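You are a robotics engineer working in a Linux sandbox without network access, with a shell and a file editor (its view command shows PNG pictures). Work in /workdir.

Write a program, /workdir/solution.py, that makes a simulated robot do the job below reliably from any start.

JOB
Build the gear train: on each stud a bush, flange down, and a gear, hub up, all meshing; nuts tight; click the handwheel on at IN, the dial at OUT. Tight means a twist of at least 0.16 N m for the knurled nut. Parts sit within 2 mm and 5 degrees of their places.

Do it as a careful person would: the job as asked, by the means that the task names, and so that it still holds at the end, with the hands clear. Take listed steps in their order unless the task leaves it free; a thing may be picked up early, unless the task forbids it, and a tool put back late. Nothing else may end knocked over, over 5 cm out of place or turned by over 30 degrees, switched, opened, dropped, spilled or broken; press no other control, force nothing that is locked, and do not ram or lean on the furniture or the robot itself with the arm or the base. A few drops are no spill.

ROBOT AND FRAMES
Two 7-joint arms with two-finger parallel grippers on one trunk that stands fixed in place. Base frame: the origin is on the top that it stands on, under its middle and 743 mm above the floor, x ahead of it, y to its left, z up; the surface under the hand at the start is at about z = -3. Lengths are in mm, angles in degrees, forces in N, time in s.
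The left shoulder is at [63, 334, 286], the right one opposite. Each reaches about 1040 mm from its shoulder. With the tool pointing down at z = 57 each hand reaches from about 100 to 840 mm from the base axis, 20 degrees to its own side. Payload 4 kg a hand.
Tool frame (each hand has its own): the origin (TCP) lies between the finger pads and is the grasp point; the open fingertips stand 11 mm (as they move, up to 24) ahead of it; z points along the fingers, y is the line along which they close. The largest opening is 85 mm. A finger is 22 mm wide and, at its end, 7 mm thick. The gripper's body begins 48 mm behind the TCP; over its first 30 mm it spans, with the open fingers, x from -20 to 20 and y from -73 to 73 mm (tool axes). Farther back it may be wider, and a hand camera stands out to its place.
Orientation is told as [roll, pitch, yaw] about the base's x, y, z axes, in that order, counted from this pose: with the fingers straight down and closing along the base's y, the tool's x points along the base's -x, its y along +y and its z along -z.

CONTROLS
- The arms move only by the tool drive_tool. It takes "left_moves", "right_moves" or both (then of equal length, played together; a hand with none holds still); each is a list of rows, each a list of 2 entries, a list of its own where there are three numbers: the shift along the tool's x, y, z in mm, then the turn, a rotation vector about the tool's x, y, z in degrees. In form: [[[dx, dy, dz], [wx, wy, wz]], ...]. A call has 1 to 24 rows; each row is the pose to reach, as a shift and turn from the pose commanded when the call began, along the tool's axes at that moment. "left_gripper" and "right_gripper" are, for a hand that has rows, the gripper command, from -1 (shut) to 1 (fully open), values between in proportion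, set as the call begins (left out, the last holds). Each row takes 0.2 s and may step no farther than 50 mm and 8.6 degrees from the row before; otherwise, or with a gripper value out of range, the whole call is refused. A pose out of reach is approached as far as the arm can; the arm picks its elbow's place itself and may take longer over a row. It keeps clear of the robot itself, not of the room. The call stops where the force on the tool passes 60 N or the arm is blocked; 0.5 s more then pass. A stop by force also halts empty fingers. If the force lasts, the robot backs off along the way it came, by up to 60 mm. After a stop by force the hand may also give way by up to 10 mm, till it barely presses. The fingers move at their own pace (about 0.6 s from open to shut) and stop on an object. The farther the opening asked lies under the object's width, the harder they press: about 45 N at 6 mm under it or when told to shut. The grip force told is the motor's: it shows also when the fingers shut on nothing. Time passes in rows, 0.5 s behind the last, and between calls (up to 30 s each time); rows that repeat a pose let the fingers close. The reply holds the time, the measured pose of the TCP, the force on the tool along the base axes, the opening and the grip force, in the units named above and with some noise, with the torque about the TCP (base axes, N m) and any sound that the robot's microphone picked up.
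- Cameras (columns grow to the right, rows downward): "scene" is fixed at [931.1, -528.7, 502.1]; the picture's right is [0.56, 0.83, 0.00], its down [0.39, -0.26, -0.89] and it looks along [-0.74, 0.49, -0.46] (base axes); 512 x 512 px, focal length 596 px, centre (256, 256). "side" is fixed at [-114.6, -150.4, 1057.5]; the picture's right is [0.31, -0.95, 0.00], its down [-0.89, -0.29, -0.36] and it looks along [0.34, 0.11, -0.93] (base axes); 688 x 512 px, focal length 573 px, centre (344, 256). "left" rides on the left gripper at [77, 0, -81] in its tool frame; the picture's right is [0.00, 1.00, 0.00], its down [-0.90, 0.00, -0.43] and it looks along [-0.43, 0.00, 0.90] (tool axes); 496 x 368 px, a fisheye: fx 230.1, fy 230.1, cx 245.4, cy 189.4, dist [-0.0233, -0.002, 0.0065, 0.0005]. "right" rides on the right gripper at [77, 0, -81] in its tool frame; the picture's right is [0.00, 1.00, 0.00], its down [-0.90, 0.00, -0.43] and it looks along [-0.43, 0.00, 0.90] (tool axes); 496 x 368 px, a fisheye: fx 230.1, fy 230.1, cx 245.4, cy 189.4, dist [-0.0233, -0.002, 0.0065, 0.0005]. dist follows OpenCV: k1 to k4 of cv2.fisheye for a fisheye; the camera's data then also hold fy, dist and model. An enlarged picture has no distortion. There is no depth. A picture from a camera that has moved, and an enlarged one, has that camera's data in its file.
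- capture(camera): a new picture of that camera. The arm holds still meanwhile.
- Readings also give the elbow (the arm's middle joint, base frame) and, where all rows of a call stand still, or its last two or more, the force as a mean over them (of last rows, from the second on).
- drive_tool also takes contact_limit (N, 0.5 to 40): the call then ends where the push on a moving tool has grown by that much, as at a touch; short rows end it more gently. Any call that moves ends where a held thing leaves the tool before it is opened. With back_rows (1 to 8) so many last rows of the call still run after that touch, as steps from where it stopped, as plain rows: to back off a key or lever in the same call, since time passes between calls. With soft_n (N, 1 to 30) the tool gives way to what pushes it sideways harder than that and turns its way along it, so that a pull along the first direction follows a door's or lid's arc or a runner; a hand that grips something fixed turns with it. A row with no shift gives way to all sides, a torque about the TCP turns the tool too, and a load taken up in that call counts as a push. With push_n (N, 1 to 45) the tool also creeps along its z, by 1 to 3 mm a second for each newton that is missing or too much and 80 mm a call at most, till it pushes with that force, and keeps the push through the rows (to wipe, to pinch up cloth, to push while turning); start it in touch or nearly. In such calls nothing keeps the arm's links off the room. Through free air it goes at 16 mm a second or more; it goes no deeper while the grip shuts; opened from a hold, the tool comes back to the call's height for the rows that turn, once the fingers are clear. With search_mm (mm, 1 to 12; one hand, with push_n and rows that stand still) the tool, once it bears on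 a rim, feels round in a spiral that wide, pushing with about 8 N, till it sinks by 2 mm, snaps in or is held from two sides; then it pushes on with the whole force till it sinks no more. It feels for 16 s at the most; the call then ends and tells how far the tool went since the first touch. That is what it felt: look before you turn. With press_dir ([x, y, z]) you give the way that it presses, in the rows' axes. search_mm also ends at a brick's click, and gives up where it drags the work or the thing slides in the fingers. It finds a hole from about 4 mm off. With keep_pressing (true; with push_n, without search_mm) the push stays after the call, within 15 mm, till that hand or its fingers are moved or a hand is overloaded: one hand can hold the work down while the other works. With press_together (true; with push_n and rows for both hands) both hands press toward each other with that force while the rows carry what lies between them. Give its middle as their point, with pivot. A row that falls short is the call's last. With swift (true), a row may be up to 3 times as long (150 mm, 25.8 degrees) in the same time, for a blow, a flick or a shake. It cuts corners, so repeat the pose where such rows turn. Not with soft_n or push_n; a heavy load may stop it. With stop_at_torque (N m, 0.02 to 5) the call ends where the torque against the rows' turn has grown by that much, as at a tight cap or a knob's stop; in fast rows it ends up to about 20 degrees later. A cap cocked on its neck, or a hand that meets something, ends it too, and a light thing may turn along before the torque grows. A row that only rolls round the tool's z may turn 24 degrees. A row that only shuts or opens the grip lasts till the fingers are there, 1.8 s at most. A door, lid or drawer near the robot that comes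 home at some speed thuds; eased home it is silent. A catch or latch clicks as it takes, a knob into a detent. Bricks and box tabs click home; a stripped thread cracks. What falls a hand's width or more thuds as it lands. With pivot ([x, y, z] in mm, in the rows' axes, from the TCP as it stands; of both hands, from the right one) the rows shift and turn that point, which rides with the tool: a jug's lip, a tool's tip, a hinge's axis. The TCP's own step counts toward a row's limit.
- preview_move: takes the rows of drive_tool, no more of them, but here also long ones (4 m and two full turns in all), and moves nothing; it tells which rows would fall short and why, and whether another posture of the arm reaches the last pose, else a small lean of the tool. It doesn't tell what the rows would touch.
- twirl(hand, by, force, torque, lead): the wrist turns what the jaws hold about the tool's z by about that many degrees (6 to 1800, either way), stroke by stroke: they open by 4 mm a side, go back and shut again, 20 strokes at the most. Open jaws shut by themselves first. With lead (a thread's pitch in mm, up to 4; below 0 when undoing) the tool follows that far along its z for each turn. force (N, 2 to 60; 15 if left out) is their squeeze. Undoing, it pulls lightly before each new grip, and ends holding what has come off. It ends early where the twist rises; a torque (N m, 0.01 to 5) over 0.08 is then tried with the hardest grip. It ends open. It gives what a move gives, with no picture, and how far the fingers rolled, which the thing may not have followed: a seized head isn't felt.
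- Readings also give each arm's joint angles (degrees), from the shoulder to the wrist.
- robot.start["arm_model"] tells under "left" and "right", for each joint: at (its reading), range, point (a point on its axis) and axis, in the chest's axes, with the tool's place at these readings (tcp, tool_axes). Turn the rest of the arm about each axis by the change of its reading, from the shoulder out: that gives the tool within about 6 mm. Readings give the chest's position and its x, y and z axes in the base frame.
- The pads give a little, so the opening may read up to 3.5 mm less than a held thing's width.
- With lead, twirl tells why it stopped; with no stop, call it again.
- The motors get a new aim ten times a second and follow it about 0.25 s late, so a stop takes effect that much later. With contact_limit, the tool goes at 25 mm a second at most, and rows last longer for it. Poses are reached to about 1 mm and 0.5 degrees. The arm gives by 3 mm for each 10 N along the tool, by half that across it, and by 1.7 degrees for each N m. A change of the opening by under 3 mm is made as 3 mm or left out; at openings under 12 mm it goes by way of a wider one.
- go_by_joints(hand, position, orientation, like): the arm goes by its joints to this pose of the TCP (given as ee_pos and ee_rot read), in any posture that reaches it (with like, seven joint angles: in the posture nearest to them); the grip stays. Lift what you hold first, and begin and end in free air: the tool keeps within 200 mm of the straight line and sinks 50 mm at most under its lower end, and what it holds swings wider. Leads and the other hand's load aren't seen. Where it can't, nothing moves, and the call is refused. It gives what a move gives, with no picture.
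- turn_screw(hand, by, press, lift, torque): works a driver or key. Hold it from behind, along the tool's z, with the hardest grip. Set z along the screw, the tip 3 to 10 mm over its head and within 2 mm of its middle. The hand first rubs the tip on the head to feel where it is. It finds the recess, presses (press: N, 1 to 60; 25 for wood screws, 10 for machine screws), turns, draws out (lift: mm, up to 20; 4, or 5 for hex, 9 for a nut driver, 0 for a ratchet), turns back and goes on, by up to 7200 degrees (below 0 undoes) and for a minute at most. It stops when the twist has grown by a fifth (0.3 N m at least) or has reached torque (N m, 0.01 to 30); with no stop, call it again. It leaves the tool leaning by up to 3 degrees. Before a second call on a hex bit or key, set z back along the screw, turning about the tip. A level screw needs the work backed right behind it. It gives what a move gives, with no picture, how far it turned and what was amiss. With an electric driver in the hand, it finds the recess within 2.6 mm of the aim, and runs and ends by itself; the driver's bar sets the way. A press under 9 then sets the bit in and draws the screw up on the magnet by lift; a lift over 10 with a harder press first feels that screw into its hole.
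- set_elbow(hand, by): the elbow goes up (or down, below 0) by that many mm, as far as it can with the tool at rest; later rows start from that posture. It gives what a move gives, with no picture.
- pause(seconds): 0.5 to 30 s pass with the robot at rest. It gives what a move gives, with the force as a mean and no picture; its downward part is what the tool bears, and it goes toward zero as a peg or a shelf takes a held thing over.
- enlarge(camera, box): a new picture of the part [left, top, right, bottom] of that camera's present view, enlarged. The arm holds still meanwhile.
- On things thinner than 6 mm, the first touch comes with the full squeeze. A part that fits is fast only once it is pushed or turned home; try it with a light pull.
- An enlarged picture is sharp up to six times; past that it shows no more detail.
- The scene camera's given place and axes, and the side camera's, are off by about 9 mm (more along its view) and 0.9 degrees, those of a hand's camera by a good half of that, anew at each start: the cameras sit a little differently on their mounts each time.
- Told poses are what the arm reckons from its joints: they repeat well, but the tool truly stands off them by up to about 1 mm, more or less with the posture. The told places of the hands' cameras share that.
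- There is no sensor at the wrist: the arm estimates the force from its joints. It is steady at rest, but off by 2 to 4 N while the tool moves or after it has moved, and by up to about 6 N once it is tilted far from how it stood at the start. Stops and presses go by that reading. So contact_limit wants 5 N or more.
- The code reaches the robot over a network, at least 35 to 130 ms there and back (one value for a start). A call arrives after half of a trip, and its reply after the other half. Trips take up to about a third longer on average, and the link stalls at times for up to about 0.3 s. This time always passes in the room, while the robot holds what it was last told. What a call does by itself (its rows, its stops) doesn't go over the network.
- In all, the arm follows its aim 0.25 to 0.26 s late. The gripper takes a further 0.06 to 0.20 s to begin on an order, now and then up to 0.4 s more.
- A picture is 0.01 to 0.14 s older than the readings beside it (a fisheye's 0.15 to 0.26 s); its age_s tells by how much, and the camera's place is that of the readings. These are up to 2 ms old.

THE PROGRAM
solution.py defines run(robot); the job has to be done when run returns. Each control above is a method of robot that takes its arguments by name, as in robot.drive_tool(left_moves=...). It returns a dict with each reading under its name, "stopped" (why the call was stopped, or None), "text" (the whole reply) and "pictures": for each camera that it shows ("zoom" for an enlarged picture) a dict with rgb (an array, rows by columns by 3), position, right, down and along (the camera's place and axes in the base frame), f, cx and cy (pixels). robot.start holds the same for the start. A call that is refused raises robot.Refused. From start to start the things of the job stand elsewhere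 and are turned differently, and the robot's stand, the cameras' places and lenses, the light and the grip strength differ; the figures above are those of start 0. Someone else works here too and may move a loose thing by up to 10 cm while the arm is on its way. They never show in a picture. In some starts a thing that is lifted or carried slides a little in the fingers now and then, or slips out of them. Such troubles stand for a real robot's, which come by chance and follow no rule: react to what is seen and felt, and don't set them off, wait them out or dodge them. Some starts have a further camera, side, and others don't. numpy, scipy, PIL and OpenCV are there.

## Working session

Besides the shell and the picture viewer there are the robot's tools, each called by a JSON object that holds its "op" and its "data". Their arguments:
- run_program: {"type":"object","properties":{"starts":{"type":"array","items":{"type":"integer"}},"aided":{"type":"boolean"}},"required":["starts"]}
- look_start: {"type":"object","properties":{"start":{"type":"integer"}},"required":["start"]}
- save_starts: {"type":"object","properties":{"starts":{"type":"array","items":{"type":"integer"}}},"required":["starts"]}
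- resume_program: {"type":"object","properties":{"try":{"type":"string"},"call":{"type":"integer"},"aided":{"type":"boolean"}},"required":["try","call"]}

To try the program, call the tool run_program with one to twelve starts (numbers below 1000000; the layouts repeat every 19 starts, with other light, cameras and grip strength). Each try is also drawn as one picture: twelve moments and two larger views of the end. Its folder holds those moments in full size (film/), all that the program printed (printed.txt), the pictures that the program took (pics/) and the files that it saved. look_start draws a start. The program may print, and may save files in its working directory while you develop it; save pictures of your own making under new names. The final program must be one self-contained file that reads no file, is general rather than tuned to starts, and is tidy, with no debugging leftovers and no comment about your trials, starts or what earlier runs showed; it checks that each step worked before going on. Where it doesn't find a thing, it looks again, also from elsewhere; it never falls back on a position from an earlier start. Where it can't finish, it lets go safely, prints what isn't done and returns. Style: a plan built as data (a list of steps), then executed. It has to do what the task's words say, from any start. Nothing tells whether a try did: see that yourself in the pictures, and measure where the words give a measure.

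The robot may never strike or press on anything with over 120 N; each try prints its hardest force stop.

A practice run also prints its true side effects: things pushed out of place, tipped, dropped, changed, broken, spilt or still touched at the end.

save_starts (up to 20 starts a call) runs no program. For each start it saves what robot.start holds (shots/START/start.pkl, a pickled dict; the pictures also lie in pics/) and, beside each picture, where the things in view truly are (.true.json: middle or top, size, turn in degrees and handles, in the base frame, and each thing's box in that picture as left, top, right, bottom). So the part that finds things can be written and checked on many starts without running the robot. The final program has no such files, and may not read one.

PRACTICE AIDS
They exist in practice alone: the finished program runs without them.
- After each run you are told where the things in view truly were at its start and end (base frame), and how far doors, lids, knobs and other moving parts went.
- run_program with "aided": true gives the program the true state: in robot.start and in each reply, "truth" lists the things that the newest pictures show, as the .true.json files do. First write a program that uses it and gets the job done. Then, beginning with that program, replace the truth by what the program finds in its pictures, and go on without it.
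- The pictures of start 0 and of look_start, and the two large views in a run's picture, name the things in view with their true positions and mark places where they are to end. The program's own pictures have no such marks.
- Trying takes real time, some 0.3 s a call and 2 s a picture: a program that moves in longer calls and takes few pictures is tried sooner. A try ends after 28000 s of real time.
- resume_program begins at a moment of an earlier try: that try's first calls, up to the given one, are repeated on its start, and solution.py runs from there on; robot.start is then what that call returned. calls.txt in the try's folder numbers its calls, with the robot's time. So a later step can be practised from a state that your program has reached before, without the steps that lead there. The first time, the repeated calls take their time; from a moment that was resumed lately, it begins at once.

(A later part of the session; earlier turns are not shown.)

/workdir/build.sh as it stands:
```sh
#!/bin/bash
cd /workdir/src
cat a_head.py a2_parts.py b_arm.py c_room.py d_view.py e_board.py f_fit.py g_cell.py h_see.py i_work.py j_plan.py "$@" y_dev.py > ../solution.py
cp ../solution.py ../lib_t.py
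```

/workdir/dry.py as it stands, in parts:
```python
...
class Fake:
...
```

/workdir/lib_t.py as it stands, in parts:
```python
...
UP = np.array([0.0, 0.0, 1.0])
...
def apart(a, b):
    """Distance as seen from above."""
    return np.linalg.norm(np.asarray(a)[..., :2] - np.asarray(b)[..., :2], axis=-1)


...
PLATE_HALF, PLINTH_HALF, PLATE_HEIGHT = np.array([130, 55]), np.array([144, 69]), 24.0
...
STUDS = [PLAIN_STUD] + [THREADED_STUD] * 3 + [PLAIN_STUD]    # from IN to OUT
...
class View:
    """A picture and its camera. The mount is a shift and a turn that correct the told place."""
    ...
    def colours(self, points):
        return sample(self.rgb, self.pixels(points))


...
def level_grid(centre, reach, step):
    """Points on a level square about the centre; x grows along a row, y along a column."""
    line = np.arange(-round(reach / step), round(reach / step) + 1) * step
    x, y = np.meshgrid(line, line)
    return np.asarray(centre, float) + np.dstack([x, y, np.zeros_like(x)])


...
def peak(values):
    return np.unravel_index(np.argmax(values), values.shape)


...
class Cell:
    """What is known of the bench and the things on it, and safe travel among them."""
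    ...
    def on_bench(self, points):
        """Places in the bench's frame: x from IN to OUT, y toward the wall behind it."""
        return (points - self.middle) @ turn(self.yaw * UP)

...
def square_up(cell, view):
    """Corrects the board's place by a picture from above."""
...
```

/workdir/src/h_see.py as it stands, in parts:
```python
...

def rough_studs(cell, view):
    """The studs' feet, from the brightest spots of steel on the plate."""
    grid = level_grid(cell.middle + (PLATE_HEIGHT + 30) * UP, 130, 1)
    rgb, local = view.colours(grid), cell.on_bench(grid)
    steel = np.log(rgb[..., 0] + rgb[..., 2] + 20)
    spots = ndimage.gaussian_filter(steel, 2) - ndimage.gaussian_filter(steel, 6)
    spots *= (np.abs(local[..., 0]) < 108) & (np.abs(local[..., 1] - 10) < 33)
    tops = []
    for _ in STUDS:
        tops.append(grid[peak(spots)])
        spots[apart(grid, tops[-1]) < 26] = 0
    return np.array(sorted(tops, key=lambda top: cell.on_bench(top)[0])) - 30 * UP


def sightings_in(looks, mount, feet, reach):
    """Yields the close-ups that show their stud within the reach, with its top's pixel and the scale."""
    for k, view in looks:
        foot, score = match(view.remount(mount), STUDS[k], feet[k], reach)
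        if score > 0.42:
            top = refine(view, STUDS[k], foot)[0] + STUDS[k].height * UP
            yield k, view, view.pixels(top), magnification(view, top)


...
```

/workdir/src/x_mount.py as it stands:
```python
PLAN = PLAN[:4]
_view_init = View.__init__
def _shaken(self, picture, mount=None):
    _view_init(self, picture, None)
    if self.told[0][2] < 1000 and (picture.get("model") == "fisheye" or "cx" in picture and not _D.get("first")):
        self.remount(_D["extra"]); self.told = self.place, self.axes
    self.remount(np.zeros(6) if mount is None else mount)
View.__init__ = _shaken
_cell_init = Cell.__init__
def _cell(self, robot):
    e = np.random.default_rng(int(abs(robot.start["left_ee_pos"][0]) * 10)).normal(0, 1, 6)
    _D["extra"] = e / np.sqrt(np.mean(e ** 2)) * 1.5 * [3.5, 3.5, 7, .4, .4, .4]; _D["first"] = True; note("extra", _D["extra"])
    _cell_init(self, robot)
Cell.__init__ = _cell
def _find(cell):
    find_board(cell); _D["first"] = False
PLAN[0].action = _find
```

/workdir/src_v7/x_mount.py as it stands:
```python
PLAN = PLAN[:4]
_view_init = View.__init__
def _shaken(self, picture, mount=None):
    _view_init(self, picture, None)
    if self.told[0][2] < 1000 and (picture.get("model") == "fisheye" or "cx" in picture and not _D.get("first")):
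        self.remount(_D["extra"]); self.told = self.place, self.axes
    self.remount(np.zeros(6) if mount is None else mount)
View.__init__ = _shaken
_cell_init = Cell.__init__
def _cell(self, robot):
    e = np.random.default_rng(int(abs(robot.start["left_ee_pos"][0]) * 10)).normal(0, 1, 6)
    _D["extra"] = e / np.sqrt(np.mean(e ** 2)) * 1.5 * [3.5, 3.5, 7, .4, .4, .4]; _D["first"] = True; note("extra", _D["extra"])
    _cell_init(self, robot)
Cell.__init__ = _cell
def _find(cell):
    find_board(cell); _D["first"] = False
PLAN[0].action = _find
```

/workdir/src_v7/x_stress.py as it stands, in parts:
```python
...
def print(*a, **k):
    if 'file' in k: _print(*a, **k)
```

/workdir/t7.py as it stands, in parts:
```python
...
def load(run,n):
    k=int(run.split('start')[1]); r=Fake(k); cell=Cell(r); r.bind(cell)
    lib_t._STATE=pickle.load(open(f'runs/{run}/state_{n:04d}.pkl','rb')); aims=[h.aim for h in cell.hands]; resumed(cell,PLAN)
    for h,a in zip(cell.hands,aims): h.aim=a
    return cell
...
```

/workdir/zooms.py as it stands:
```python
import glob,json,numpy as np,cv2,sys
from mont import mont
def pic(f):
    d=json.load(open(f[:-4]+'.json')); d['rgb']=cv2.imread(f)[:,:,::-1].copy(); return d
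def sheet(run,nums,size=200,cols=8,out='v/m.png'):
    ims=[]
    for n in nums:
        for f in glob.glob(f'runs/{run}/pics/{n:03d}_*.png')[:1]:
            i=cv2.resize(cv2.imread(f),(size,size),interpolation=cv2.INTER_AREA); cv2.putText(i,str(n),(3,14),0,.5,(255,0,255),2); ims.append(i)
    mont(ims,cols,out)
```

View /workdir/v/m.png

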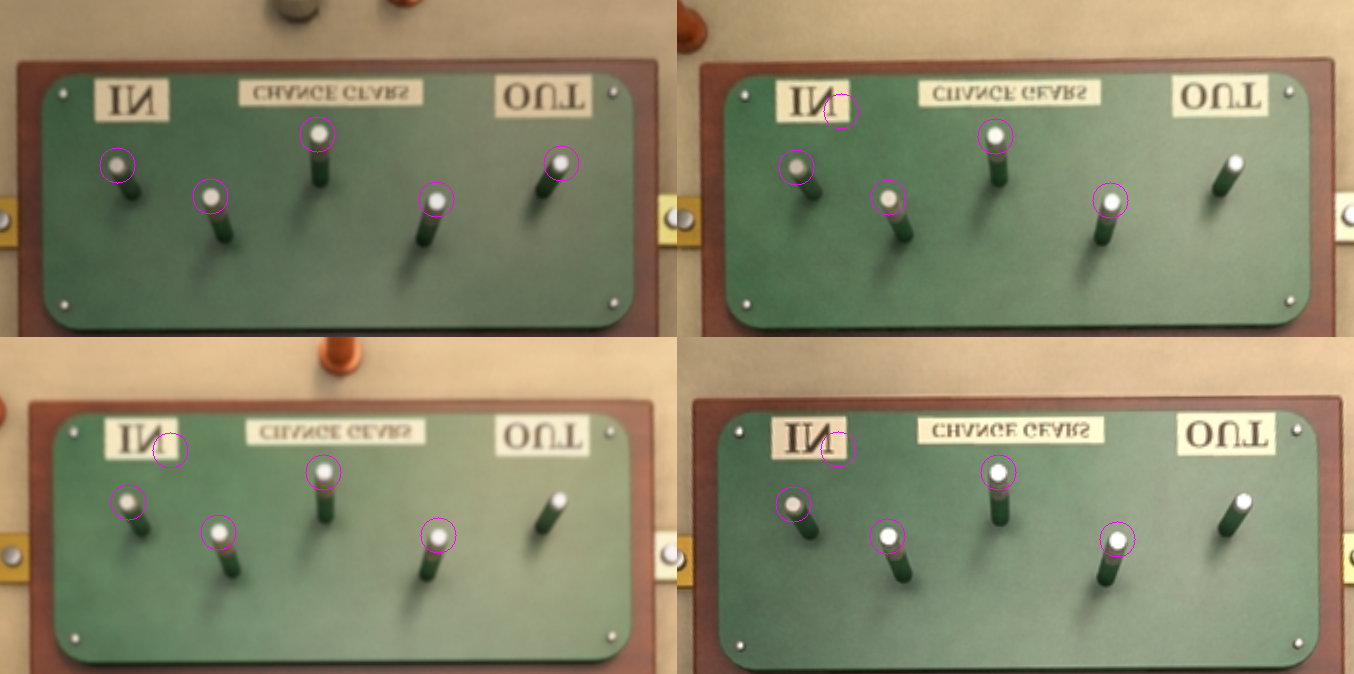

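```bash
cd /workdir && cat > t_rough3.py <<'E'
import sys,pickle,re
from t_replay import *
D=pickle.load(open('rough.pkl','rb')); cell=Cell(Fake(0)); R=[]
for run,side,f,m,y in D:
    cell.middle,cell.yaw=m.copy(),y; view=View(pic(f)); square_up(cell,view)
    grid = level_grid(cell.middle + (PLATE_HEIGHT + 30) * UP, 130, 1)
    rgb, local = view.colours(grid), cell.on_bench(grid)
    steel = np.log(rgb[..., 0] + rgb[..., 2] + 20); row=[]
    ring=np.abs(apart(level_grid(UP,8,1),UP)-7)<1
    s15=ndimage.gaussian_filter(steel,1.5)
    for spots in (ndimage.gaussian_filter(steel, 2) - ndimage.gaussian_filter(steel, 6),
                  s15-ndimage.maximum_filter(s15,footprint=ring), s15-ndimage.percentile_filter(steel,85,footprint=ring), s15-ndimage.percentile_filter(steel,92,footprint=ring)):
        spots = spots*((np.abs(local[..., 0]) < 108) & (np.abs(local[..., 1] - 10) < 33)); v=[];tops=[]
        for _ in range(6):
            v.append(spots.max()); tops.append(grid[peak(spots)]); spots[apart(grid, tops[-1]) < 26] = 0
        feet=np.array(sorted(tops[:5], key=lambda top: cell.on_bench(top)[0]))
        row+= [np.abs(apart(feet[1:],feet[:-1])-[44,48,52,56]).max(),v[4],v[5]]
    R.append(row)
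R=np.array(R); np.set_printoptions(suppress=True,linewidth=200); print(R.min(0).round(2),R.max(0).round(2),(R[:,1::3]-R[:,2::3]).min(0),sep='\n')
E
python t_rough3.py
```

```text
[0.92 0.33 0.03 1.12 0.12 0.01 0.76 0.33 0.01 1.47 0.17 0.  ]
[16.98  0.54  0.4  43.34  0.69  0.41  5.37  0.7   0.41 43.13  0.69  0.41]
[0.01 0.   0.03 0.  ]
```

```bash
cd /workdir && cat > t_rough3.py <<'E'
import sys,pickle,re,os
from t_replay import *
cell=Cell(Fake(0)); R=[]
if not os.path.exists('rough2.pkl'):
    D=pickle.load(open('rough.pkl','rb')); E=[]
    for run,side,f,m,y in D:
        cell.middle,cell.yaw=m.copy(),y; view=View(pic(f)); square_up(cell,view); E.append((run,side,f,cell.middle,cell.yaw))
    pickle.dump(E,open('rough2.pkl','wb'))
for run,side,f,cell.middle,cell.yaw in pickle.load(open('rough2.pkl','rb')):
    view=View(pic(f))
    grid = level_grid(cell.middle + (PLATE_HEIGHT + 30) * UP, 130, 1)
    rgb, local = view.colours(grid), cell.on_bench(grid)
    steel = np.log(rgb[..., 0] + rgb[..., 2] + 20); row=[]
    ring=np.abs(apart(level_grid(UP,8,1),UP)-7)<1
    s15=ndimage.gaussian_filter(steel,1.5)
    for spots in (s15-ndimage.percentile_filter(steel,75,footprint=ring),):
        spots = spots*((np.abs(local[..., 0]) < 108) & (np.abs(local[..., 1] - 10) < 33)); v=[];tops=[]
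        for _ in range(6):
            v.append(spots.max()); tops.append(grid[peak(spots)]); spots[apart(grid, tops[-1]) < 26] = 0
        print(run[5:],side,cell.on_bench(view.place).round(),np.round(v[4:],2),cell.on_bench(tops[5])[:2].round())
E
python t_rough3.py
```

```text
033_start200 0 [  4.  -4. 375.] [0.7  0.42] [-108.   40.]
033_start200 1 [   0. -128.  343.] [0.55 0.38] [-107.   30.]
033_start201 0 [ -4.  -1. 375.] [0.59 0.02] [15. 31.]
033_start201 1 [   3. -139.  351.] [0.55 0.03] [-38.  39.]
033_start202 0 [  0.  -2. 375.] [0.67 0.37] [-108.   41.]
033_start202 1 [  4. 141. 342.] [0.46 0.19] [ 65. -22.]
033_start203 0 [  1. -11. 375.] [0.7  0.02] [19. 35.]
033_start203 1 [   6. -136.  348.] [0.56 0.1 ] [-108.   29.]
033_start204 0 [ -7.  -5. 375.] [0.49 0.02] [108.  42.]
033_start204 1 [   3. -132.  343.] [0.58 0.43] [-107.   31.]
033_start205 0 [  9.   2. 375.] [0.69 0.03] [-107.   43.]
033_start205 1 [ -4. 143. 343.] [0.52 0.17] [ 65. -23.]
033_start206 0 [ -6.   0. 375.] [0.73 0.07] [107.  43.]
033_start206 1 [   1. -134.  343.] [0.6  0.06] [-108.   32.]
033_start207 0 [-16.  15. 374.] [0.67 0.03] [-95.  35.]
033_start207 1 [  -7. -140.  348.] [0.53 0.25] [108.  31.]
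033_start208 0 [ -1.   1. 375.] [0.69 0.02] [16. 31.]
033_start208 1 [ 11. 135. 347.] [0.45 0.21] [-71. -23.]
033_start209 0 [ -6.  -5. 374.] [0.7  0.15] [-107.   42.]
033_start209 1 [  9. 128. 339.] [0.51 0.06] [-72. -23.]
033_start210 0 [ 12.  -4. 374.] [0.62 0.29] [-108.   43.]
033_start210 1 [  -3. -137.  340.] [0.58 0.38] [107.  30.]
033_start211 0 [  5.  -6. 375.] [0.64 0.34] [-105.   39.]
033_start211 1 [  5. 137. 339.] [0.37 0.14] [ 64. -22.]
038_start212 0 [  8.  -1. 375.] [0.61 0.28] [-108.   42.]
038_start212 1 [  1. 130. 346.] [0.5  0.21] [ 68. -22.]
038_start213 0 [ -4.  -0. 375.] [0.68 0.02] [15. 32.]
038_start213 1 [   1. -132.  350.] [0.55 0.02] [-79.  19.]
038_start214 0 [  4.  -5. 375.] [0.63 0.29] [-108.   43.]
038_start214 1 [   3. -130.  343.] [0.55 0.32] [-107.   29.]
038_start215 0 [  1.   4. 375.] [0.51 0.09] [108.  42.]
038_start215 1 [   2. -137.  347.] [0.49 0.05] [-107.   28.]
038_start216 0 [ 13. -12. 374.] [0.62 0.2 ] [-108.   41.]
038_start216 1 [   7. -137.  338.] [0.51 0.34] [-105.   28.]
038_start217 0 [ -8.   3. 375.] [0.72 0.18] [108.  42.]
038_start217 1 [  1. 141. 348.] [0.54 0.27] [ 65. -22.]
038_start218 0 [ -6.  -0. 375.] [0.67 0.13] [107.  42.]
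038_start218 1 [  1. 141. 344.] [0.51 0.27] [ 65. -21.]
038_start219 0 [ -1.   3. 375.] [0.59 0.26] [103.  40.]
038_start219 1 [  -8. -129.  340.] [0.55 0.03] [14. 24.]
038_start220 0 [  8.  -8. 375.] [0.54 0.32] [-106.   42.]
038_start220 1 [  2. 141. 343.] [0.33 0.12] [ 63. -22.]
038_start221 0 [ -7.  -4. 374.] [0.69 0.16] [108.  42.]
038_start221 1 [  1. 141. 347.] [0.4  0.22] [ 66. -21.]
038_start222 0 [  6.  -7. 375.] [0.67 0.32] [108.  42.]
038_start222 1 [   1. -127.  344.] [0.56 0.39] [108.  32.]
038_start223 0 [  6.  -3. 375.] [0.64 0.27] [-105.   40.]
038_start223 1 [  -3. -133.  342.] [0.52 0.39] [108.  29.]
```

```bash
cd /workdir && python - <<'E'
import re
p='src/h_see.py'; s=open(p).read()
a=s.index('def rough_studs'); b=s.index('def sightings_in')
s=s[:a]+'''def rough_studs(cell, view):
    """The studs' feet, from the small bright spots that their tops make against the bare plate."""
    grid = level_grid(cell.middle + PLATE_HEIGHT * UP, 130, 1)
    rgb, local = view.colours(grid), cell.on_bench(grid)
    steel, ring = np.log(rgb[..., 0] + rgb[..., 2] + 20), np.abs(apart(level_grid(UP, 9, 1), UP) - 8) < 1
    spots = ndimage.gaussian_filter(steel, 1.5) - ndimage.percentile_filter(steel, 80, footprint=ring)
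    spots *= (np.abs(local[..., 0]) < 110) & (np.abs(local[..., 1] - 7) < 39)
    tops = []
    for _ in STUDS:
        spot = grid[peak(spots)]
        spots[apart(grid, spot) < 26] = 0
        tops.append(spot + (view.place - spot) * 30 / (view.place - spot)[2])
    return np.array(sorted(tops, key=lambda top: cell.on_bench(top)[0])) - 30 * UP


'''+s[b:]
open(p,'w').write(s)
E
./build.sh; cat > t_rough3.py <<'E'
import sys,pickle,re,os
from t_replay import *
cell=Cell(Fake(0)); R=[]; V=[]
_p=lib_t.peak
def pk(v): V.append(v.max()); return _p(v)
lib_t.peak=pk; lib_t.STUDS=STUDS+STUDS[:1]
for run,side,f,cell.middle,cell.yaw in pickle.load(open('rough2.pkl','rb')):
    V.clear(); lib_t.STUDS=STUDS+STUDS[:1]; rough_studs(cell,View(pic(f))); v=V[4:6]; lib_t.STUDS=STUDS; feet=rough_studs(cell,View(pic(f)))
    R.append(v+[np.abs(apart(feet[1:],feet[:-1])-[44,48,52,56]).max()])
R=np.array(R); print(R.min(0),R.max(0),(R[:,0]-R[:,1]).min())
E
python t_rough3.py
(for r in runs/0{33,38}_*; do echo $r; done) | xargs -P 2 -n 12 timeout 500 python t_replay.py 2>&1 > o1.txt; grep -c stress o1.txt; grep -B1 -E "not seen|no order|exc" o1.txt | cut -c1-250
```

```text
[0.37 0.01 0.67] [0.75 0.04 5.9 ] 0.34710025787353516
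24
      stress [(1, 39), (1, 40)] [np.float64(0.01), np.float64(0.02)]
      stress [(1, 40), ('the studs were not seen well enough', 30)] [np.float64(0.01), None]
--
      stress [(1, 38), (1, 40)] [np.float64(0.0), np.float64(0.02)]
      stress [('the studs were not seen well enough', 14), ('the studs were not seen well enough', 1)] [None, None]
```

```bash
cd /workdir && grep -B4 -E "not seen|no order|exc" o1.txt | cut -c1-200; ./build.sh x_mount.py
```

```text
033_start200 1 [ 4.9 37.3] [ 0.7 -0.5 -2.9 -0.2 -0.2  0.3] 39 39 | 1 [ 5.2 37. ] [-3.   2.6  1.8 -0.7  0.4  0.1] 40 40 [0.37 0.19 0.08]
038_start212 1 [ 4.7 37.5] [ 0.8  2.3 -4.1  0.1 -0.   0.4] 40 40 | 1 [ 3.9 38.6] [-1.3  6.8  9.  -0.2  0.   0. ] 40 40 [0.51 0.19 0.24]
      stress [(1, 39), (1, 40)] [np.float64(0.01), np.float64(0.02)]
      stress [(1, 40), ('the studs were not seen well enough', 30)] [np.float64(0.01), None]
--
      stress [(1, 40), (1, 40)] [np.float64(0.01), np.float64(0.01)]
033_start210 1 [ 4.2 35.1] [ 0.3 -0.4  4.3  0.1  0.1  0.2] 38 38 | 1 [ 5.2 35.6] [-0.6  3.8 -1.   0.7  0.4  0.7] 40 40 [0.64 0.75 0.34]
038_start222 1 [ 4.9 38.3] [-7.4  0.4 -5.1  0.1 -0.1 -0.3] 40 40 | 1 [ 5.1 38.8] [-0.1  6.1  4.8 -0.3  0.1 -0.1] 39 39 [0.86 0.86 0.11]
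      stress [(1, 38), (1, 40)] [np.float64(0.0), np.float64(0.02)]
      stress [('the studs were not seen well enough', 14), ('the studs were not seen well enough', 1)] [None, None]
```

{"op": "run_program", "data": {"starts": [106,219,211,220,221,205,213,202], "aided": true}}

```text
start 106: the program ran to its end; ended at 347 s after 277 calls; force stops 0; side effects: none; picture: runs/042_start106/film.png
truly, at the start (base frame, mm): gear bush middle [224.0, -59.0, 3.0], turned -66.0 degrees; smallest train gear middle [546.0, -139.0, 1.0], turned -15.0 degrees; gear bush middle [227.0, 184.0, 3.0], turned -107.0 degrees; large train gear middle [446.0, -190.0, 1.0], turned -127.0 degrees; gear bush middle [371.0, 120.0, 3.0], turned -35.0 degrees; small train gear middle [105.0, -16.0, 1.0], turned 109.0 degrees; gear bush middle [642.0, -208.0, 3.0], turned 97.0 degrees; largest train gear middle [43.0, -112.0, 1.0], turned 112.0 degrees; gear bush middle [395.0, -88.0, 3.0], turned 13.0 degrees; medium train gear middle [588.0, 292.0, 1.0], turned -116.0 degrees; knurled nut middle [88.0, 81.0, -2.0], turned 170.0 degrees; knurled nut middle [518.0, 143.0, -2.0], turned 175.0 degrees; knurled nut middle [571.0, 99.0, -2.0], turned -146.0 degrees; handwheel middle [94.0, 180.0, 12.0], turned -85.0 degrees; dial middle [629.0, 107.0, 0.0], turned 166.0 degrees
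truly, at the end (base frame, mm): gear bush middle [224.0, -59.0, 3.0], turned -66.0 degrees; smallest train gear middle [546.0, -139.0, 1.0], turned -15.0 degrees; gear bush middle [227.0, 184.0, 3.0], turned -107.0 degrees; large train gear middle [446.0, -190.0, 1.0], turned -127.0 degrees; gear bush middle [371.0, 120.0, 3.0], turned -35.0 degrees; small train gear middle [105.0, -16.0, 1.0], turned 109.0 degrees; gear bush middle [642.0, -208.0, 3.0], turned 97.0 degrees; largest train gear middle [43.0, -112.0, 1.0], turned 112.0 degrees; gear bush middle [395.0, -88.0, 3.0], turned 13.0 degrees; medium train gear middle [588.0, 292.0, 1.0], turned -116.0 degrees; knurled nut middle [88.0, 81.0, -2.0], turned 170.0 degrees; knurled nut middle [518.0, 143.0, -2.0], turned 175.0 degrees; knurled nut middle [571.0, 99.0, -2.0], turned -146.0 degrees; handwheel middle [94.0, 180.0, 12.0], turned -85.0 degrees; dial middle [629.0, 107.0, 0.0], turned 166.0 degrees; pen pot middle [-141.0, 335.0, 39.0], turned -1.0 degrees
measure the studs with the right hand: the studs were not seen well enough
measure the studs with the right hand: the studs were not seen well enough
The gear train is built.

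start 219: the program ran to its end; ended at 193 s after 147 calls; force stops 0; side effects: none; picture: runs/042_start219/film.png
truly, at the start (base frame, mm): gear bush middle [541.0, 364.0, 4.0], turned 74.0 degrees; smallest train gear middle [244.0, -157.0, 2.0], turned -9.0 degrees; gear bush middle [558.0, 118.0, 4.0], turned 56.0 degrees; large train gear middle [62.0, -179.0, 2.0], turned -88.0 degrees; gear bush middle [544.0, 302.0, 4.0], turned -119.0 degrees; small train gear middle [367.0, 417.0, 2.0], turned 176.0 degrees; gear bush middle [135.0, 95.0, 4.0], turned 48.0 degrees; largest train gear middle [634.0, 523.0, 2.0], turned 4.0 degrees; gear bush middle [495.0, 146.0, 4.0], turned 23.0 degrees; medium train gear middle [222.0, 252.0, 2.0], turned -32.0 degrees; knurled nut middle [405.0, -76.0, 0.0], turned -168.0 degrees; knurled nut middle [387.0, -122.0, 0.0], turned -10.0 degrees; knurled nut middle [204.0, 185.0, 0.0], turned 115.0 degrees; handwheel middle [621.0, 82.0, 13.0], turned 29.0 degrees; dial middle [293.0, -111.0, 2.0], turned 41.0 degrees
truly, at the end (base frame, mm): gear bush middle [541.0, 364.0, 4.0], turned 74.0 degrees; smallest train gear middle [244.0, -157.0, 2.0], turned -9.0 degrees; gear bush middle [558.0, 118.0, 4.0], turned 56.0 degrees; large train gear middle [62.0, -179.0, 2.0], turned -88.0 degrees; gear bush middle [544.0, 302.0, 4.0], turned -119.0 degrees; small train gear middle [367.0, 417.0, 2.0], turned 176.0 degrees; gear bush middle [135.0, 95.0, 4.0], turned 48.0 degrees; largest train gear middle [634.0, 523.0, 2.0], turned 4.0 degrees; gear bush middle [495.0, 146.0, 4.0], turned 23.0 degrees; medium train gear middle [222.0, 252.0, 2.0], turned -32.0 degrees; knurled nut middle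 [405.0, -76.0, 0.0], turned -168.0 degrees; knurled nut middle [387.0, -122.0, 0.0], turned -10.0 degrees; knurled nut middle [204.0, 185.0, 0.0], turned 115.0 degrees; handwheel middle [621.0, 82.0, 13.0], turned 29.0 degrees; dial middle [293.0, -111.0, 2.0], turned 41.0 degrees
The gear train is built.

start 211: the program ran to its end; ended at 162 s after 136 calls; force stops 0; side effects: none; picture: runs/042_start211/film.png
truly, at the start (base frame, mm): gear bush middle [53.0, 249.0, 4.0], turned -64.0 degrees; smallest train gear middle [362.0, -387.0, 2.0], turned 108.0 degrees; gear bush middle [259.0, 118.0, 4.0], turned -130.0 degrees; large train gear middle [426.0, -294.0, 2.0], turned 58.0 degrees; gear bush middle [123.0, -71.0, 4.0], turned -32.0 degrees; small train gear middle [3.0, -98.0, 2.0], turned 148.0 degrees; gear bush middle [222.0, -216.0, 4.0], turned 154.0 degrees; largest train gear middle [102.0, 117.0, 2.0], turned -150.0 degrees; gear bush middle [462.0, -227.0, 4.0], turned -48.0 degrees; medium train gear middle [565.0, -283.0, 2.0], turned 105.0 degrees; knurled nut middle [530.0, 32.0, 0.0], turned -51.0 degrees; knurled nut middle [373.0, 9.0, 0.0], turned -11.0 degrees; knurled nut middle [339.0, 114.0, 0.0], turned -112.0 degrees; handwheel middle [169.0, 221.0, 13.0], turned 30.0 degrees; dial middle [553.0, -54.0, 2.0], turned 41.0 degrees
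truly, at the end (base frame, mm): gear bush middle [53.0, 249.0, 4.0], turned -64.0 degrees; smallest train gear middle [362.0, -387.0, 2.0], turned 108.0 degrees; gear bush middle [259.0, 118.0, 4.0], turned -130.0 degrees; large train gear middle [426.0, -294.0, 2.0], turned 58.0 degrees; gear bush middle [123.0, -71.0, 4.0], turned -32.0 degrees; small train gear middle [3.0, -98.0, 2.0], turned 148.0 degrees; gear bush middle [222.0, -216.0, 4.0], turned 154.0 degrees; largest train gear middle [102.0, 117.0, 2.0], turned -150.0 degrees; gear bush middle [462.0, -227.0, 4.0], turned -48.0 degrees; medium train gear middle [565.0, -283.0, 2.0], turned 105.0 degrees; knurled nut middle [530.0, 32.0, 0.0], turned -51.0 degrees; knurled nut middle [373.0, 9.0, 0.0], turned -11.0 degrees; knurled nut middle [339.0, 114.0, 0.0], turned -112.0 degrees; handwheel middle [169.0, 221.0, 13.0], turned 30.0 degrees; dial middle [553.0, -54.0, 2.0], turned 41.0 degrees
The gear train is built.

start 220: the program ran to its end; ended at 159 s after 141 calls; force stops 0; side effects: none; picture: runs/042_start220/film.png
truly, at the start (base frame, mm): gear bush middle [224.0, -59.0, 6.0], turned -66.0 degrees; smallest train gear middle [546.0, -139.0, 4.0], turned -15.0 degrees; gear bush middle [227.0, 184.0, 6.0], turned -107.0 degrees; large train gear middle [446.0, -190.0, 4.0], turned -127.0 degrees; gear bush middle [371.0, 120.0, 6.0], turned -35.0 degrees; small train gear middle [105.0, -16.0, 4.0], turned 109.0 degrees; gear bush middle [642.0, -208.0, 6.0], turned 97.0 degrees; largest train gear middle [43.0, -112.0, 4.0], turned 112.0 degrees; gear bush middle [395.0, -88.0, 6.0], turned 13.0 degrees; medium train gear middle [588.0, 292.0, 4.0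], turned -116.0 degrees; knurled nut middle [88.0, 81.0, 2.0], turned 170.0 degrees; knurled nut middle [518.0, 143.0, 2.0], turned 175.0 degrees; knurled nut middle [571.0, 99.0, 2.0], turned -146.0 degrees; handwheel middle [94.0, 180.0, 15.0], turned -85.0 degrees; dial middle [629.0, 107.0, 4.0], turned 166.0 degrees
truly, at the end (base frame, mm): gear bush middle [224.0, -59.0, 6.0], turned -66.0 degrees; smallest train gear middle [546.0, -139.0, 4.0], turned -15.0 degrees; gear bush middle [227.0, 184.0, 6.0], turned -107.0 degrees; large train gear middle [446.0, -190.0, 4.0], turned -127.0 degrees; gear bush middle [371.0, 120.0, 6.0], turned -35.0 degrees; small train gear middle [105.0, -16.0, 4.0], turned 109.0 degrees; gear bush middle [642.0, -208.0, 6.0], turned 97.0 degrees; largest train gear middle [43.0, -112.0, 4.0], turned 112.0 degrees; gear bush middle [395.0, -88.0, 6.0], turned 13.0 degrees; medium train gear middle [588.0, 292.0, 4.0], turned -116.0 degrees; knurled nut middle [88.0, 81.0, 2.0], turned 170.0 degrees; knurled nut middle [518.0, 143.0, 2.0], turned 175.0 degrees; knurled nut middle [571.0, 99.0, 2.0], turned -146.0 degrees; handwheel middle [94.0, 180.0, 15.0], turned -85.0 degrees; dial middle [629.0, 107.0, 4.0], turned 166.0 degrees; calculator middle [919.0, 305.0, 4.0], turned -11.0 degrees
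The gear train is built.

start 221: the program ran to its end; ended at 157 s after 136 calls; force stops 0; side effects: none; picture: runs/042_start221/film.png
truly, at the start (base frame, mm): gear bush middle [44.0, 194.0, 11.0], turned -7.0 degrees; smallest train gear middle [430.0, -461.0, 9.0], turned 78.0 degrees; gear bush middle [120.0, 165.0, 11.0], turned -120.0 degrees; large train gear middle [452.0, -348.0, 9.0], turned 128.0 degrees; gear bush middle [227.0, 150.0, 11.0], turned -166.0 degrees; small train gear middle [103.0, 93.0, 9.0], turned -147.0 degrees; gear bush middle [555.0, -287.0, 11.0], turned -178.0 degrees; largest train gear middle [256.0, 270.0, 9.0], turned 116.0 degrees; gear bush middle [595.0, -86.0, 11.0], turned -147.0 degrees; medium train gear middle [415.0, -37.0, 9.0], turned 123.0 degrees; knurled nut middle [248.0, 67.0, 7.0], turned -66.0 degrees; knurled nut middle [92.0, -71.0, 7.0], turned 80.0 degrees; knurled nut middle [496.0, -256.0, 7.0], turned 103.0 degrees; handwheel middle [11.0, -167.0, 20.0], turned -33.0 degrees; dial middle [514.0, -98.0, 9.0], turned -140.0 degrees
truly, at the end (base frame, mm): gear bush middle [44.0, 194.0, 11.0], turned -7.0 degrees; smallest train gear middle [430.0, -461.0, 9.0], turned 78.0 degrees; gear bush middle [120.0, 165.0, 11.0], turned -120.0 degrees; large train gear middle [452.0, -348.0, 9.0], turned 128.0 degrees; gear bush middle [227.0, 150.0, 11.0], turned -166.0 degrees; small train gear middle [103.0, 93.0, 9.0], turned -147.0 degrees; gear bush middle [555.0, -287.0, 11.0], turned -178.0 degrees; largest train gear middle [256.0, 270.0, 9.0], turned 116.0 degrees; gear bush middle [595.0, -86.0, 11.0], turned -147.0 degrees; medium train gear middle [415.0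, -37.0, 9.0], turned 123.0 degrees; knurled nut middle [248.0, 67.0, 7.0], turned -66.0 degrees; knurled nut middle [92.0, -71.0, 7.0], turned 80.0 degrees; knurled nut middle [496.0, -256.0, 7.0], turned 103.0 degrees; handwheel middle [11.0, -167.0, 20.0], turned -33.0 degrees; dial middle [514.0, -98.0, 9.0], turned -140.0 degrees
The gear train is built.

start 205: the program ran to its end; ended at 288 s after 263 calls; force stops 0; side effects: none; picture: runs/042_start205/film.png
truly, at the start (base frame, mm): gear bush middle [498.0, 223.0, 5.0], turned 64.0 degrees; smallest train gear middle [188.0, -55.0, 4.0], turned -35.0 degrees; gear bush middle [603.0, 207.0, 5.0], turned -67.0 degrees; large train gear middle [198.0, -168.0, 4.0], turned 81.0 degrees; gear bush middle [461.0, 285.0, 5.0], turned -31.0 degrees; small train gear middle [564.0, 431.0, 4.0], turned 0.0 degrees; gear bush middle [234.0, 73.0, 5.0], turned 144.0 degrees; largest train gear middle [321.0, 494.0, 4.0], turned 130.0 degrees; gear bush middle [261.0, -252.0, 5.0], turned 19.0 degrees; medium train gear middle [453.0, -95.0, 4.0], turned 50.0 degrees; knurled nut middle [464.0, -27.0, 1.0], turned 140.0 degrees; knurled nut middle [243.0, 123.0, 1.0], turned -157.0 degrees; knurled nut middle [195.0, 160.0, 1.0], turned 57.0 degrees; handwheel middle [140.0, 257.0, 15.0], turned 140.0 degrees; dial middle [161.0, -249.0, 3.0], turned 77.0 degrees
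truly, at the end (base frame, mm): gear bush middle [498.0, 223.0, 5.0], turned 64.0 degrees; smallest train gear middle [188.0, -55.0, 4.0], turned -35.0 degrees; gear bush middle [603.0, 207.0, 5.0], turned -67.0 degrees; large train gear middle [198.0, -168.0, 4.0], turned 81.0 degrees; gear bush middle [461.0, 285.0, 5.0], turned -31.0 degrees; small train gear middle [564.0, 431.0, 4.0], turned 0.0 degrees; gear bush middle [234.0, 73.0, 5.0], turned 144.0 degrees; largest train gear middle [321.0, 494.0, 4.0], turned 130.0 degrees; gear bush middle [261.0, -252.0, 5.0], turned 19.0 degrees; medium train gear middle [453.0, -95.0, 4.0], turned 50.0 degrees; knurled nut middle [464.0, -27.0, 1.0], turned 140.0 degrees; knurled nut middle [243.0, 123.0, 1.0], turned -157.0 degrees; knurled nut middle [195.0, 160.0, 1.0], turned 57.0 degrees; handwheel middle [140.0, 257.0, 15.0], turned 140.0 degrees; dial middle [161.0, -249.0, 3.0], turned 77.0 degrees
measure the studs with the left hand: no order of the gears fits the studs
measure the studs with the left hand: the studs were not seen well enough
measure the studs with the left hand: no order of the gears fits the studs
measure the studs with the left hand: the studs were not seen well enough
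Not done: measure the studs with the left hand; measure the studs with the right hand; compare the two measurements

start 213: the program ran to its end; ended at 152 s after 134 calls; force stops 0; side effects: none; picture: runs/042_start213/film.png
truly, at the start (base frame, mm): gear bush middle [104.0, -71.0, 11.0], turned 124.0 degrees; smallest train gear middle [803.0, 107.0, 9.0], turned -35.0 degrees; gear bush middle [162.0, -105.0, 11.0], turned -139.0 degrees; large train gear middle [677.0, 42.0, 9.0], turned -101.0 degrees; gear bush middle [317.0, -99.0, 11.0], turned 94.0 degrees; small train gear middle [196.0, 11.0, 9.0], turned -32.0 degrees; gear bush middle [750.0, 235.0, 11.0], turned 1.0 degrees; largest train gear middle [312.0, 245.0, 9.0], turned -92.0 degrees; gear bush middle [551.0, -133.0, 11.0], turned -71.0 degrees; medium train gear middle [531.0, 215.0, 9.0], turned -29.0 degrees; knurled nut middle [441.0, 196.0, 7.0], turned 141.0 degrees; knurled nut middle [675.0, 135.0, 7.0], turned -14.0 degrees; knurled nut middle [432.0, -105.0, 7.0], turned 17.0 degrees; handwheel middle [160.0, 157.0, 20.0], turned -60.0 degrees; dial middle [663.0, 264.0, 9.0], turned -81.0 degrees
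truly, at the end (base frame, mm): gear bush middle [104.0, -71.0, 11.0], turned 124.0 degrees; smallest train gear middle [803.0, 107.0, 9.0], turned -35.0 degrees; gear bush middle [162.0, -105.0, 11.0], turned -139.0 degrees; large train gear middle [677.0, 42.0, 9.0], turned -101.0 degrees; gear bush middle [317.0, -99.0, 11.0], turned 94.0 degrees; small train gear middle [196.0, 11.0, 9.0], turned -32.0 degrees; gear bush middle [750.0, 235.0, 11.0], turned 1.0 degrees; largest train gear middle [312.0, 245.0, 9.0], turned -92.0 degrees; gear bush middle [551.0, -133.0, 11.0], turned -71.0 degrees; medium train gear middle [531.0, 215.0, 9.0], turned -29.0 degrees; knurled nut middle [441.0, 196.0, 7.0], turned 141.0 degrees; knurled nut middle [675.0, 135.0, 7.0], turned -14.0 degrees; knurled nut middle [432.0, -105.0, 7.0], turned 17.0 degrees; handwheel middle [160.0, 157.0, 20.0], turned -60.0 degrees; dial middle [663.0, 264.0, 9.0], turned -81.0 degrees
The gear train is built.

start 202: the program ran to its end; ended at 155 s after 136 calls; force stops 0; side effects: none; picture: runs/042_start202/film.png
truly, at the start (base frame, mm): gear bush middle [44.0, 194.0, 7.0], turned -7.0 degrees; smallest train gear middle [430.0, -460.0, 5.0], turned 78.0 degrees; gear bush middle [120.0, 165.0, 7.0], turned -120.0 degrees; large train gear middle [452.0, -347.0, 5.0], turned 128.0 degrees; gear bush middle [227.0, 150.0, 7.0], turned -165.0 degrees; small train gear middle [103.0, 93.0, 5.0], turned -147.0 degrees; gear bush middle [555.0, -287.0, 7.0], turned -178.0 degrees; largest train gear middle [256.0, 270.0, 5.0], turned 116.0 degrees; gear bush middle [595.0, -85.0, 7.0], turned -147.0 degrees; medium train gear middle [415.0, -36.0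, 5.0], turned 123.0 degrees; knurled nut middle [248.0, 67.0, 2.0], turned -66.0 degrees; knurled nut middle [92.0, -71.0, 2.0], turned 80.0 degrees; knurled nut middle [496.0, -256.0, 2.0], turned 103.0 degrees; handwheel middle [12.0, -167.0, 16.0], turned -33.0 degrees; dial middle [514.0, -98.0, 4.0], turned -140.0 degrees
truly, at the end (base frame, mm): gear bush middle [44.0, 194.0, 7.0], turned -7.0 degrees; smallest train gear middle [430.0, -460.0, 5.0], turned 78.0 degrees; gear bush middle [120.0, 165.0, 7.0], turned -120.0 degrees; large train gear middle [452.0, -347.0, 5.0], turned 128.0 degrees; gear bush middle [227.0, 150.0, 7.0], turned -165.0 degrees; small train gear middle [103.0, 93.0, 5.0], turned -147.0 degrees; gear bush middle [555.0, -287.0, 7.0], turned -178.0 degrees; largest train gear middle [256.0, 270.0, 5.0], turned 116.0 degrees; gear bush middle [595.0, -85.0, 7.0], turned -147.0 degrees; medium train gear middle [415.0, -36.0, 5.0], turned 123.0 degrees; knurled nut middle [248.0, 67.0, 2.0], turned -66.0 degrees; knurled nut middle [92.0, -71.0, 2.0], turned 80.0 degrees; knurled nut middle [496.0, -256.0, 2.0], turned 103.0 degrees; handwheel middle [12.0, -167.0, 16.0], turned -33.0 degrees; dial middle [514.0, -98.0, 4.0], turned -140.0 degrees; pen pot middle [164.0, 485.0, 43.0], turned -48.0 degrees
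The gear train is built.
```

```bash
cd /workdir && cut -c1-290 runs/042_start205/log.txt; sed -n '14,50p' runs/042_start106/log.txt | cut -c1-290
```

```text
[0 0s] extra [  1.47  -2.65 -19.37   0.51  -0.18   0.72]
[0 0s] ===== find the board
[4 0s] ===== measure the studs with the left hand
[13 10s] stance 5 4 4 [ 0.   -0.05  0.06  0.   -0.   -0.  ]
[20 16s] stance 10 8 7 [-3.53  7.38 22.1  -0.48 -0.89  0.15]
[27 22s] stance 15 12 10 [-7.48  4.31 37.11 -1.35 -0.16  0.15]
[35 32s] stance 20 16 13 [-7.12  4.81 34.56 -1.28 -0.22 -0.21]
[45 46s] stance 25 20 16 [-6.31  3.81 32.73 -1.42 -0.56  0.18]
[52 54s] stance 28 23 19 [-6.13  4.58 33.03 -1.26 -0.56 -0.09]
[59 58s] stance 33 28 24 [-7.06  5.59 32.75 -1.02 -0.32 -0.44]
[67 66s] stance 38 33 27 [-6.93  5.7  33.1  -0.99 -0.35 -0.45]
[67 66s] calibrated [ 5.12 31.5  32.1 ] left [-7.43  6.05 32.76 -0.93 -0.27 -0.42] [350.96 185.65  16.48 366.38 143.97  16.48 338.71 104.06  16.48 338.75 104.09  16.48 361.31  55.7   16.48] [44.44 48.57  0.05 53.39] 38 34 None
[67 66s] TROUBLE measure the studs with the left hand no order of the gears fits the studs
[67 66s] ===== measure the studs with the left hand
[75 77s] stance 5 5 5 [-0.57 -0.53  0.26  0.04 -0.05 -0.02]
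[82 83s] stance 10 10 8 [-3.77  4.24  6.61 -0.65  0.38  0.09]
[90 94s] stance 15 15 12 [-7.21 11.25 32.14  0.45 -0.43 -0.49]
[99 102s] stance 20 20 15 [-5.51  7.42 32.83 -0.59 -0.85 -1.02]
[110 119s] stance 25 25 19 [-5.17  4.62 36.49 -1.23 -0.9  -0.64]
[120 128s] stance 30 30 23 [-5.16  4.94 35.34 -1.18 -0.91 -0.57]
[126 133s] stance 34 34 26 [-6.21  5.56 33.54 -1.05 -0.63 -0.68]
[133 137s] stance 39 39 30 [-6.35  5.48 33.5  -1.06 -0.58 -0.69]
[133 137s] calibrated [ 4.06 28.38 28.68] left [-6.56  4.97 33.62 -1.21 -0.51 -0.73] [350.75 185.4   16.03 366.34 143.86  16.03 338.97 103.99  16.03 361.55  56.62  16.03 361.94  53.97  16.03] [44.37 48.36 52.48  2.68] 39 33 None
[133 137s] TROUBLE measure the studs with the left hand the studs were not seen well enough
[133 137s] ===== measure the studs with the left hand
[141 147s] stance 5 4 4 [-0.04 -0.04  0.07  0.   -0.    0.  ]
[148 152s] stance 10 9 8 [-4.8   7.42 28.41 -0.25 -1.01  0.01]
[156 159s] stance 15 14 12 [-6.4   8.56 31.09 -0.39 -0.37 -0.47]
[165 169s] stance 20 19 16 [-7.1   7.25 31.05 -0.69 -0.31  0.22]
[173 184s] stance 25 24 20 [-6.22  6.18 32.52 -0.87 -0.51 -0.48]
[181 194s] stance 30 29 24 [-5.97  6.35 32.26 -0.83 -0.56 -0.52]
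[187 198s] stance 34 33 28 [-6.22  6.51 32.25 -0.8  -0.51 -0.54]
[196 211s] stance 39 38 32 [-6.47  5.75 32.52 -0.97 -0.48 -0.65]
[196 211s] calibrated [ 4.5  33.37 33.47] left [-6.57  5.48 32.76 -1.06 -0.44 -0.69] [350.92 185.47  16.79 366.47 143.9   16.79 339.05 103.97  16.79 361.62  56.63  16.79 360.67  54.19  16.79] [44.38 48.44 52.45  2.61] 39 34 None
[196 211s] TROUBLE measure the studs with the left hand no order of the gears fits the studs
[196 211s] ===== measure the studs with the left hand
[204 226s] stance 5 5 5 [ 0.42 -0.61  0.54  0.05  0.04  0.02]
[211 231s] stance 10 10 8 [-3.15  8.   25.82  0.02 -1.27 -0.32]
[220 239s] stance 15 15 11 [-5.13 11.72 26.44  0.2  -0.45 -0.75]
[230 252s] stance 20 20 14 [-12.45   5.7   39.9   -1.22   0.96   2.12]
[237 256s] stance 25 25 17 [-6.94  8.49 30.92 -0.43 -0.15 -0.58]
[245 271s] stance 30 30 20 [-6.49  5.67 30.75 -1.09 -0.3  -0.94]
[254 280s] stance 35 35 23 [-6.73  5.83 31.07 -1.03 -0.27 -0.79]
[263 288s] stance 40 40 26 [-7.07  5.23 32.   -1.14 -0.2  -0.79]
[263 288s] calibrated [ 3.7  26.28 26.48] left [-6.34  5.48 31.93 -1.09 -0.36 -0.8 ] [350.43 186.15  17.18 350.93 183.3   17.18 366.09 144.53  17.18 338.63 104.44  17.18 361.33  55.27  17.18] [ 2.9  41.62 48.59 54.15] 40 27 None
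[263 288s] TROUBLE measure the studs with the left hand the studs were not seen well enough
[263 288s] ===== empty the hands
[263 288s] real time 314.72
[71 85s] STRAY left [104.5   3.2 -12.  122.6  -3.6  69.7 -62. ] [150.    0.    0.  120.    0.   60.  -73.9] [120.4   0.9 -30.  119.3   0.6  60.  -74.4]
[80 90s] stance 5 5 5 [ 0.02  0.35  0.18 -0.03  0.    0.  ]
[87 97s] stance 10 10 10 [ 0.47 -2.03 17.36 -0.05 -0.34 -0.16]
[94 108s] stance 15 12 11 [ 0.8   2.41 26.54  0.12  0.08 -0.2 ]
[108 135s] stance 20 16 10 [ 2.79 10.95 24.41  2.18 -0.25 -0.85]
[115 140s] stance 25 19 11 [ 1.99 13.17 21.55  2.58 -0.01  0.27]
[122 149s] stance 30 24 12 [ 0.81 -9.88 -3.4  -3.97  0.47 -4.18]
[129 154s] stance 35 29 12 [  1.08 -11.24  -4.69  -4.27   0.41  -3.95]
[138 163s] stance 40 34 11 [ 6.58 10.36 -3.48  1.17 -1.47 -4.29]
[138 163s] calibrated [0.93 4.98 5.68] right [-16.61  -5.13  15.16  -0.15  -0.46  -0.62] [306.66   7.12  15.94 346.88  25.87  15.94 388.71   1.6   15.94 434.15  27.73  15.94 486.32   6.33  15.94] [44.38 48.36 52.42 56.38] 40 20 [0.11 1.01 1.87]
[138 163s] TROUBLE measure the studs with the right hand the studs were not seen well enough
[138 163s] ===== measure the studs with the right hand
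[146 172s] stance 5 5 5 [-0.01 -0.02  0.07  0.   -0.   -0.  ]
[158 191s] stance 10 10 10 [-4.67 -2.33  1.24 -0.24 -0.37 -0.05]
[165 200s] stance 15 12 11 [13.48  6.61  8.18 -0.1  -2.76 -0.28]
[179 221s] stance 20 16 11 [ 6.91  3.32 -4.17  0.07 -0.91 -0.18]
[190 238s] stance 25 21 15 [ -2.     1.28 -29.71   0.81   1.44   0.47]
[198 249s] stance 30 26 20 [ -0.64  -3.37 -15.12   0.13   0.9   -0.69]
[205 258s] stance 35 27 20 [ -1.53  -6.71 -13.33  -0.     1.22  -0.43]
[211 261s] stance 39 29 19 [ -2.48  -6.92 -13.17   0.06   1.4   -0.39]
[211 261s] calibrated [ 1.53 11.98 12.86] right [ -4.3   -8.77 -12.47   0.21   1.86  -0.  ] [332.86  13.1   43.12 371.83  31.21  43.12 412.95   7.    43.12 458.7   32.1   43.12 512.36  10.46  43.12] [42.97 47.72 52.19 57.85] 39 19 [26.19  5.92 29.06]
[211 261s] TROUBLE measure the studs with the right hand the studs were not seen well enough
[211 261s] ===== measure the studs with the right hand
[224 286s] stance 5 5 5 [-0.03 -0.03  0.1   0.   -0.   -0.  ]
[231 291s] stance 10 10 10 [-4.62  0.06  1.82 -0.   -0.31  0.07]
[238 301s] stance 15 13 12 [-11.4  -23.1   38.19  -6.05   1.23   1.73]
[248 314s] stance 20 17 12 [ -1.09 -43.19  43.65  -9.37  -1.1    5.44]
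[257 327s] stance 25 21 13 [ -0.88 -34.39  37.19  -7.9   -1.4    2.88]
[263 334s] stance 28 22 17 [-11.78 -13.74  19.31  -1.41  -1.3    3.44]
[270 341s] stance 33 27 22 [-16.53  -6.45  17.84  -0.25  -0.7    0.6 ]
[277 346s] stance 38 32 27 [-17.35  -6.87  17.48  -0.48  -0.55  -0.16]
[277 346s] calibrated [ 4.6  36.97 36.98] right [-17.6   -6.04  17.16  -0.38  -0.51  -0.36] [305.48   7.36  13.97 345.74  25.78  13.97 387.41   1.34  13.97 432.97  27.19  13.97 484.88   5.72  13.97] [44.28 48.31 52.38 56.17] 38 37 [1.32 0.4  0.1 ]
[277 346s] ===== compare the two measurements
[277 346s] ===== empty the hands
[277 346s] real time 365.72
```

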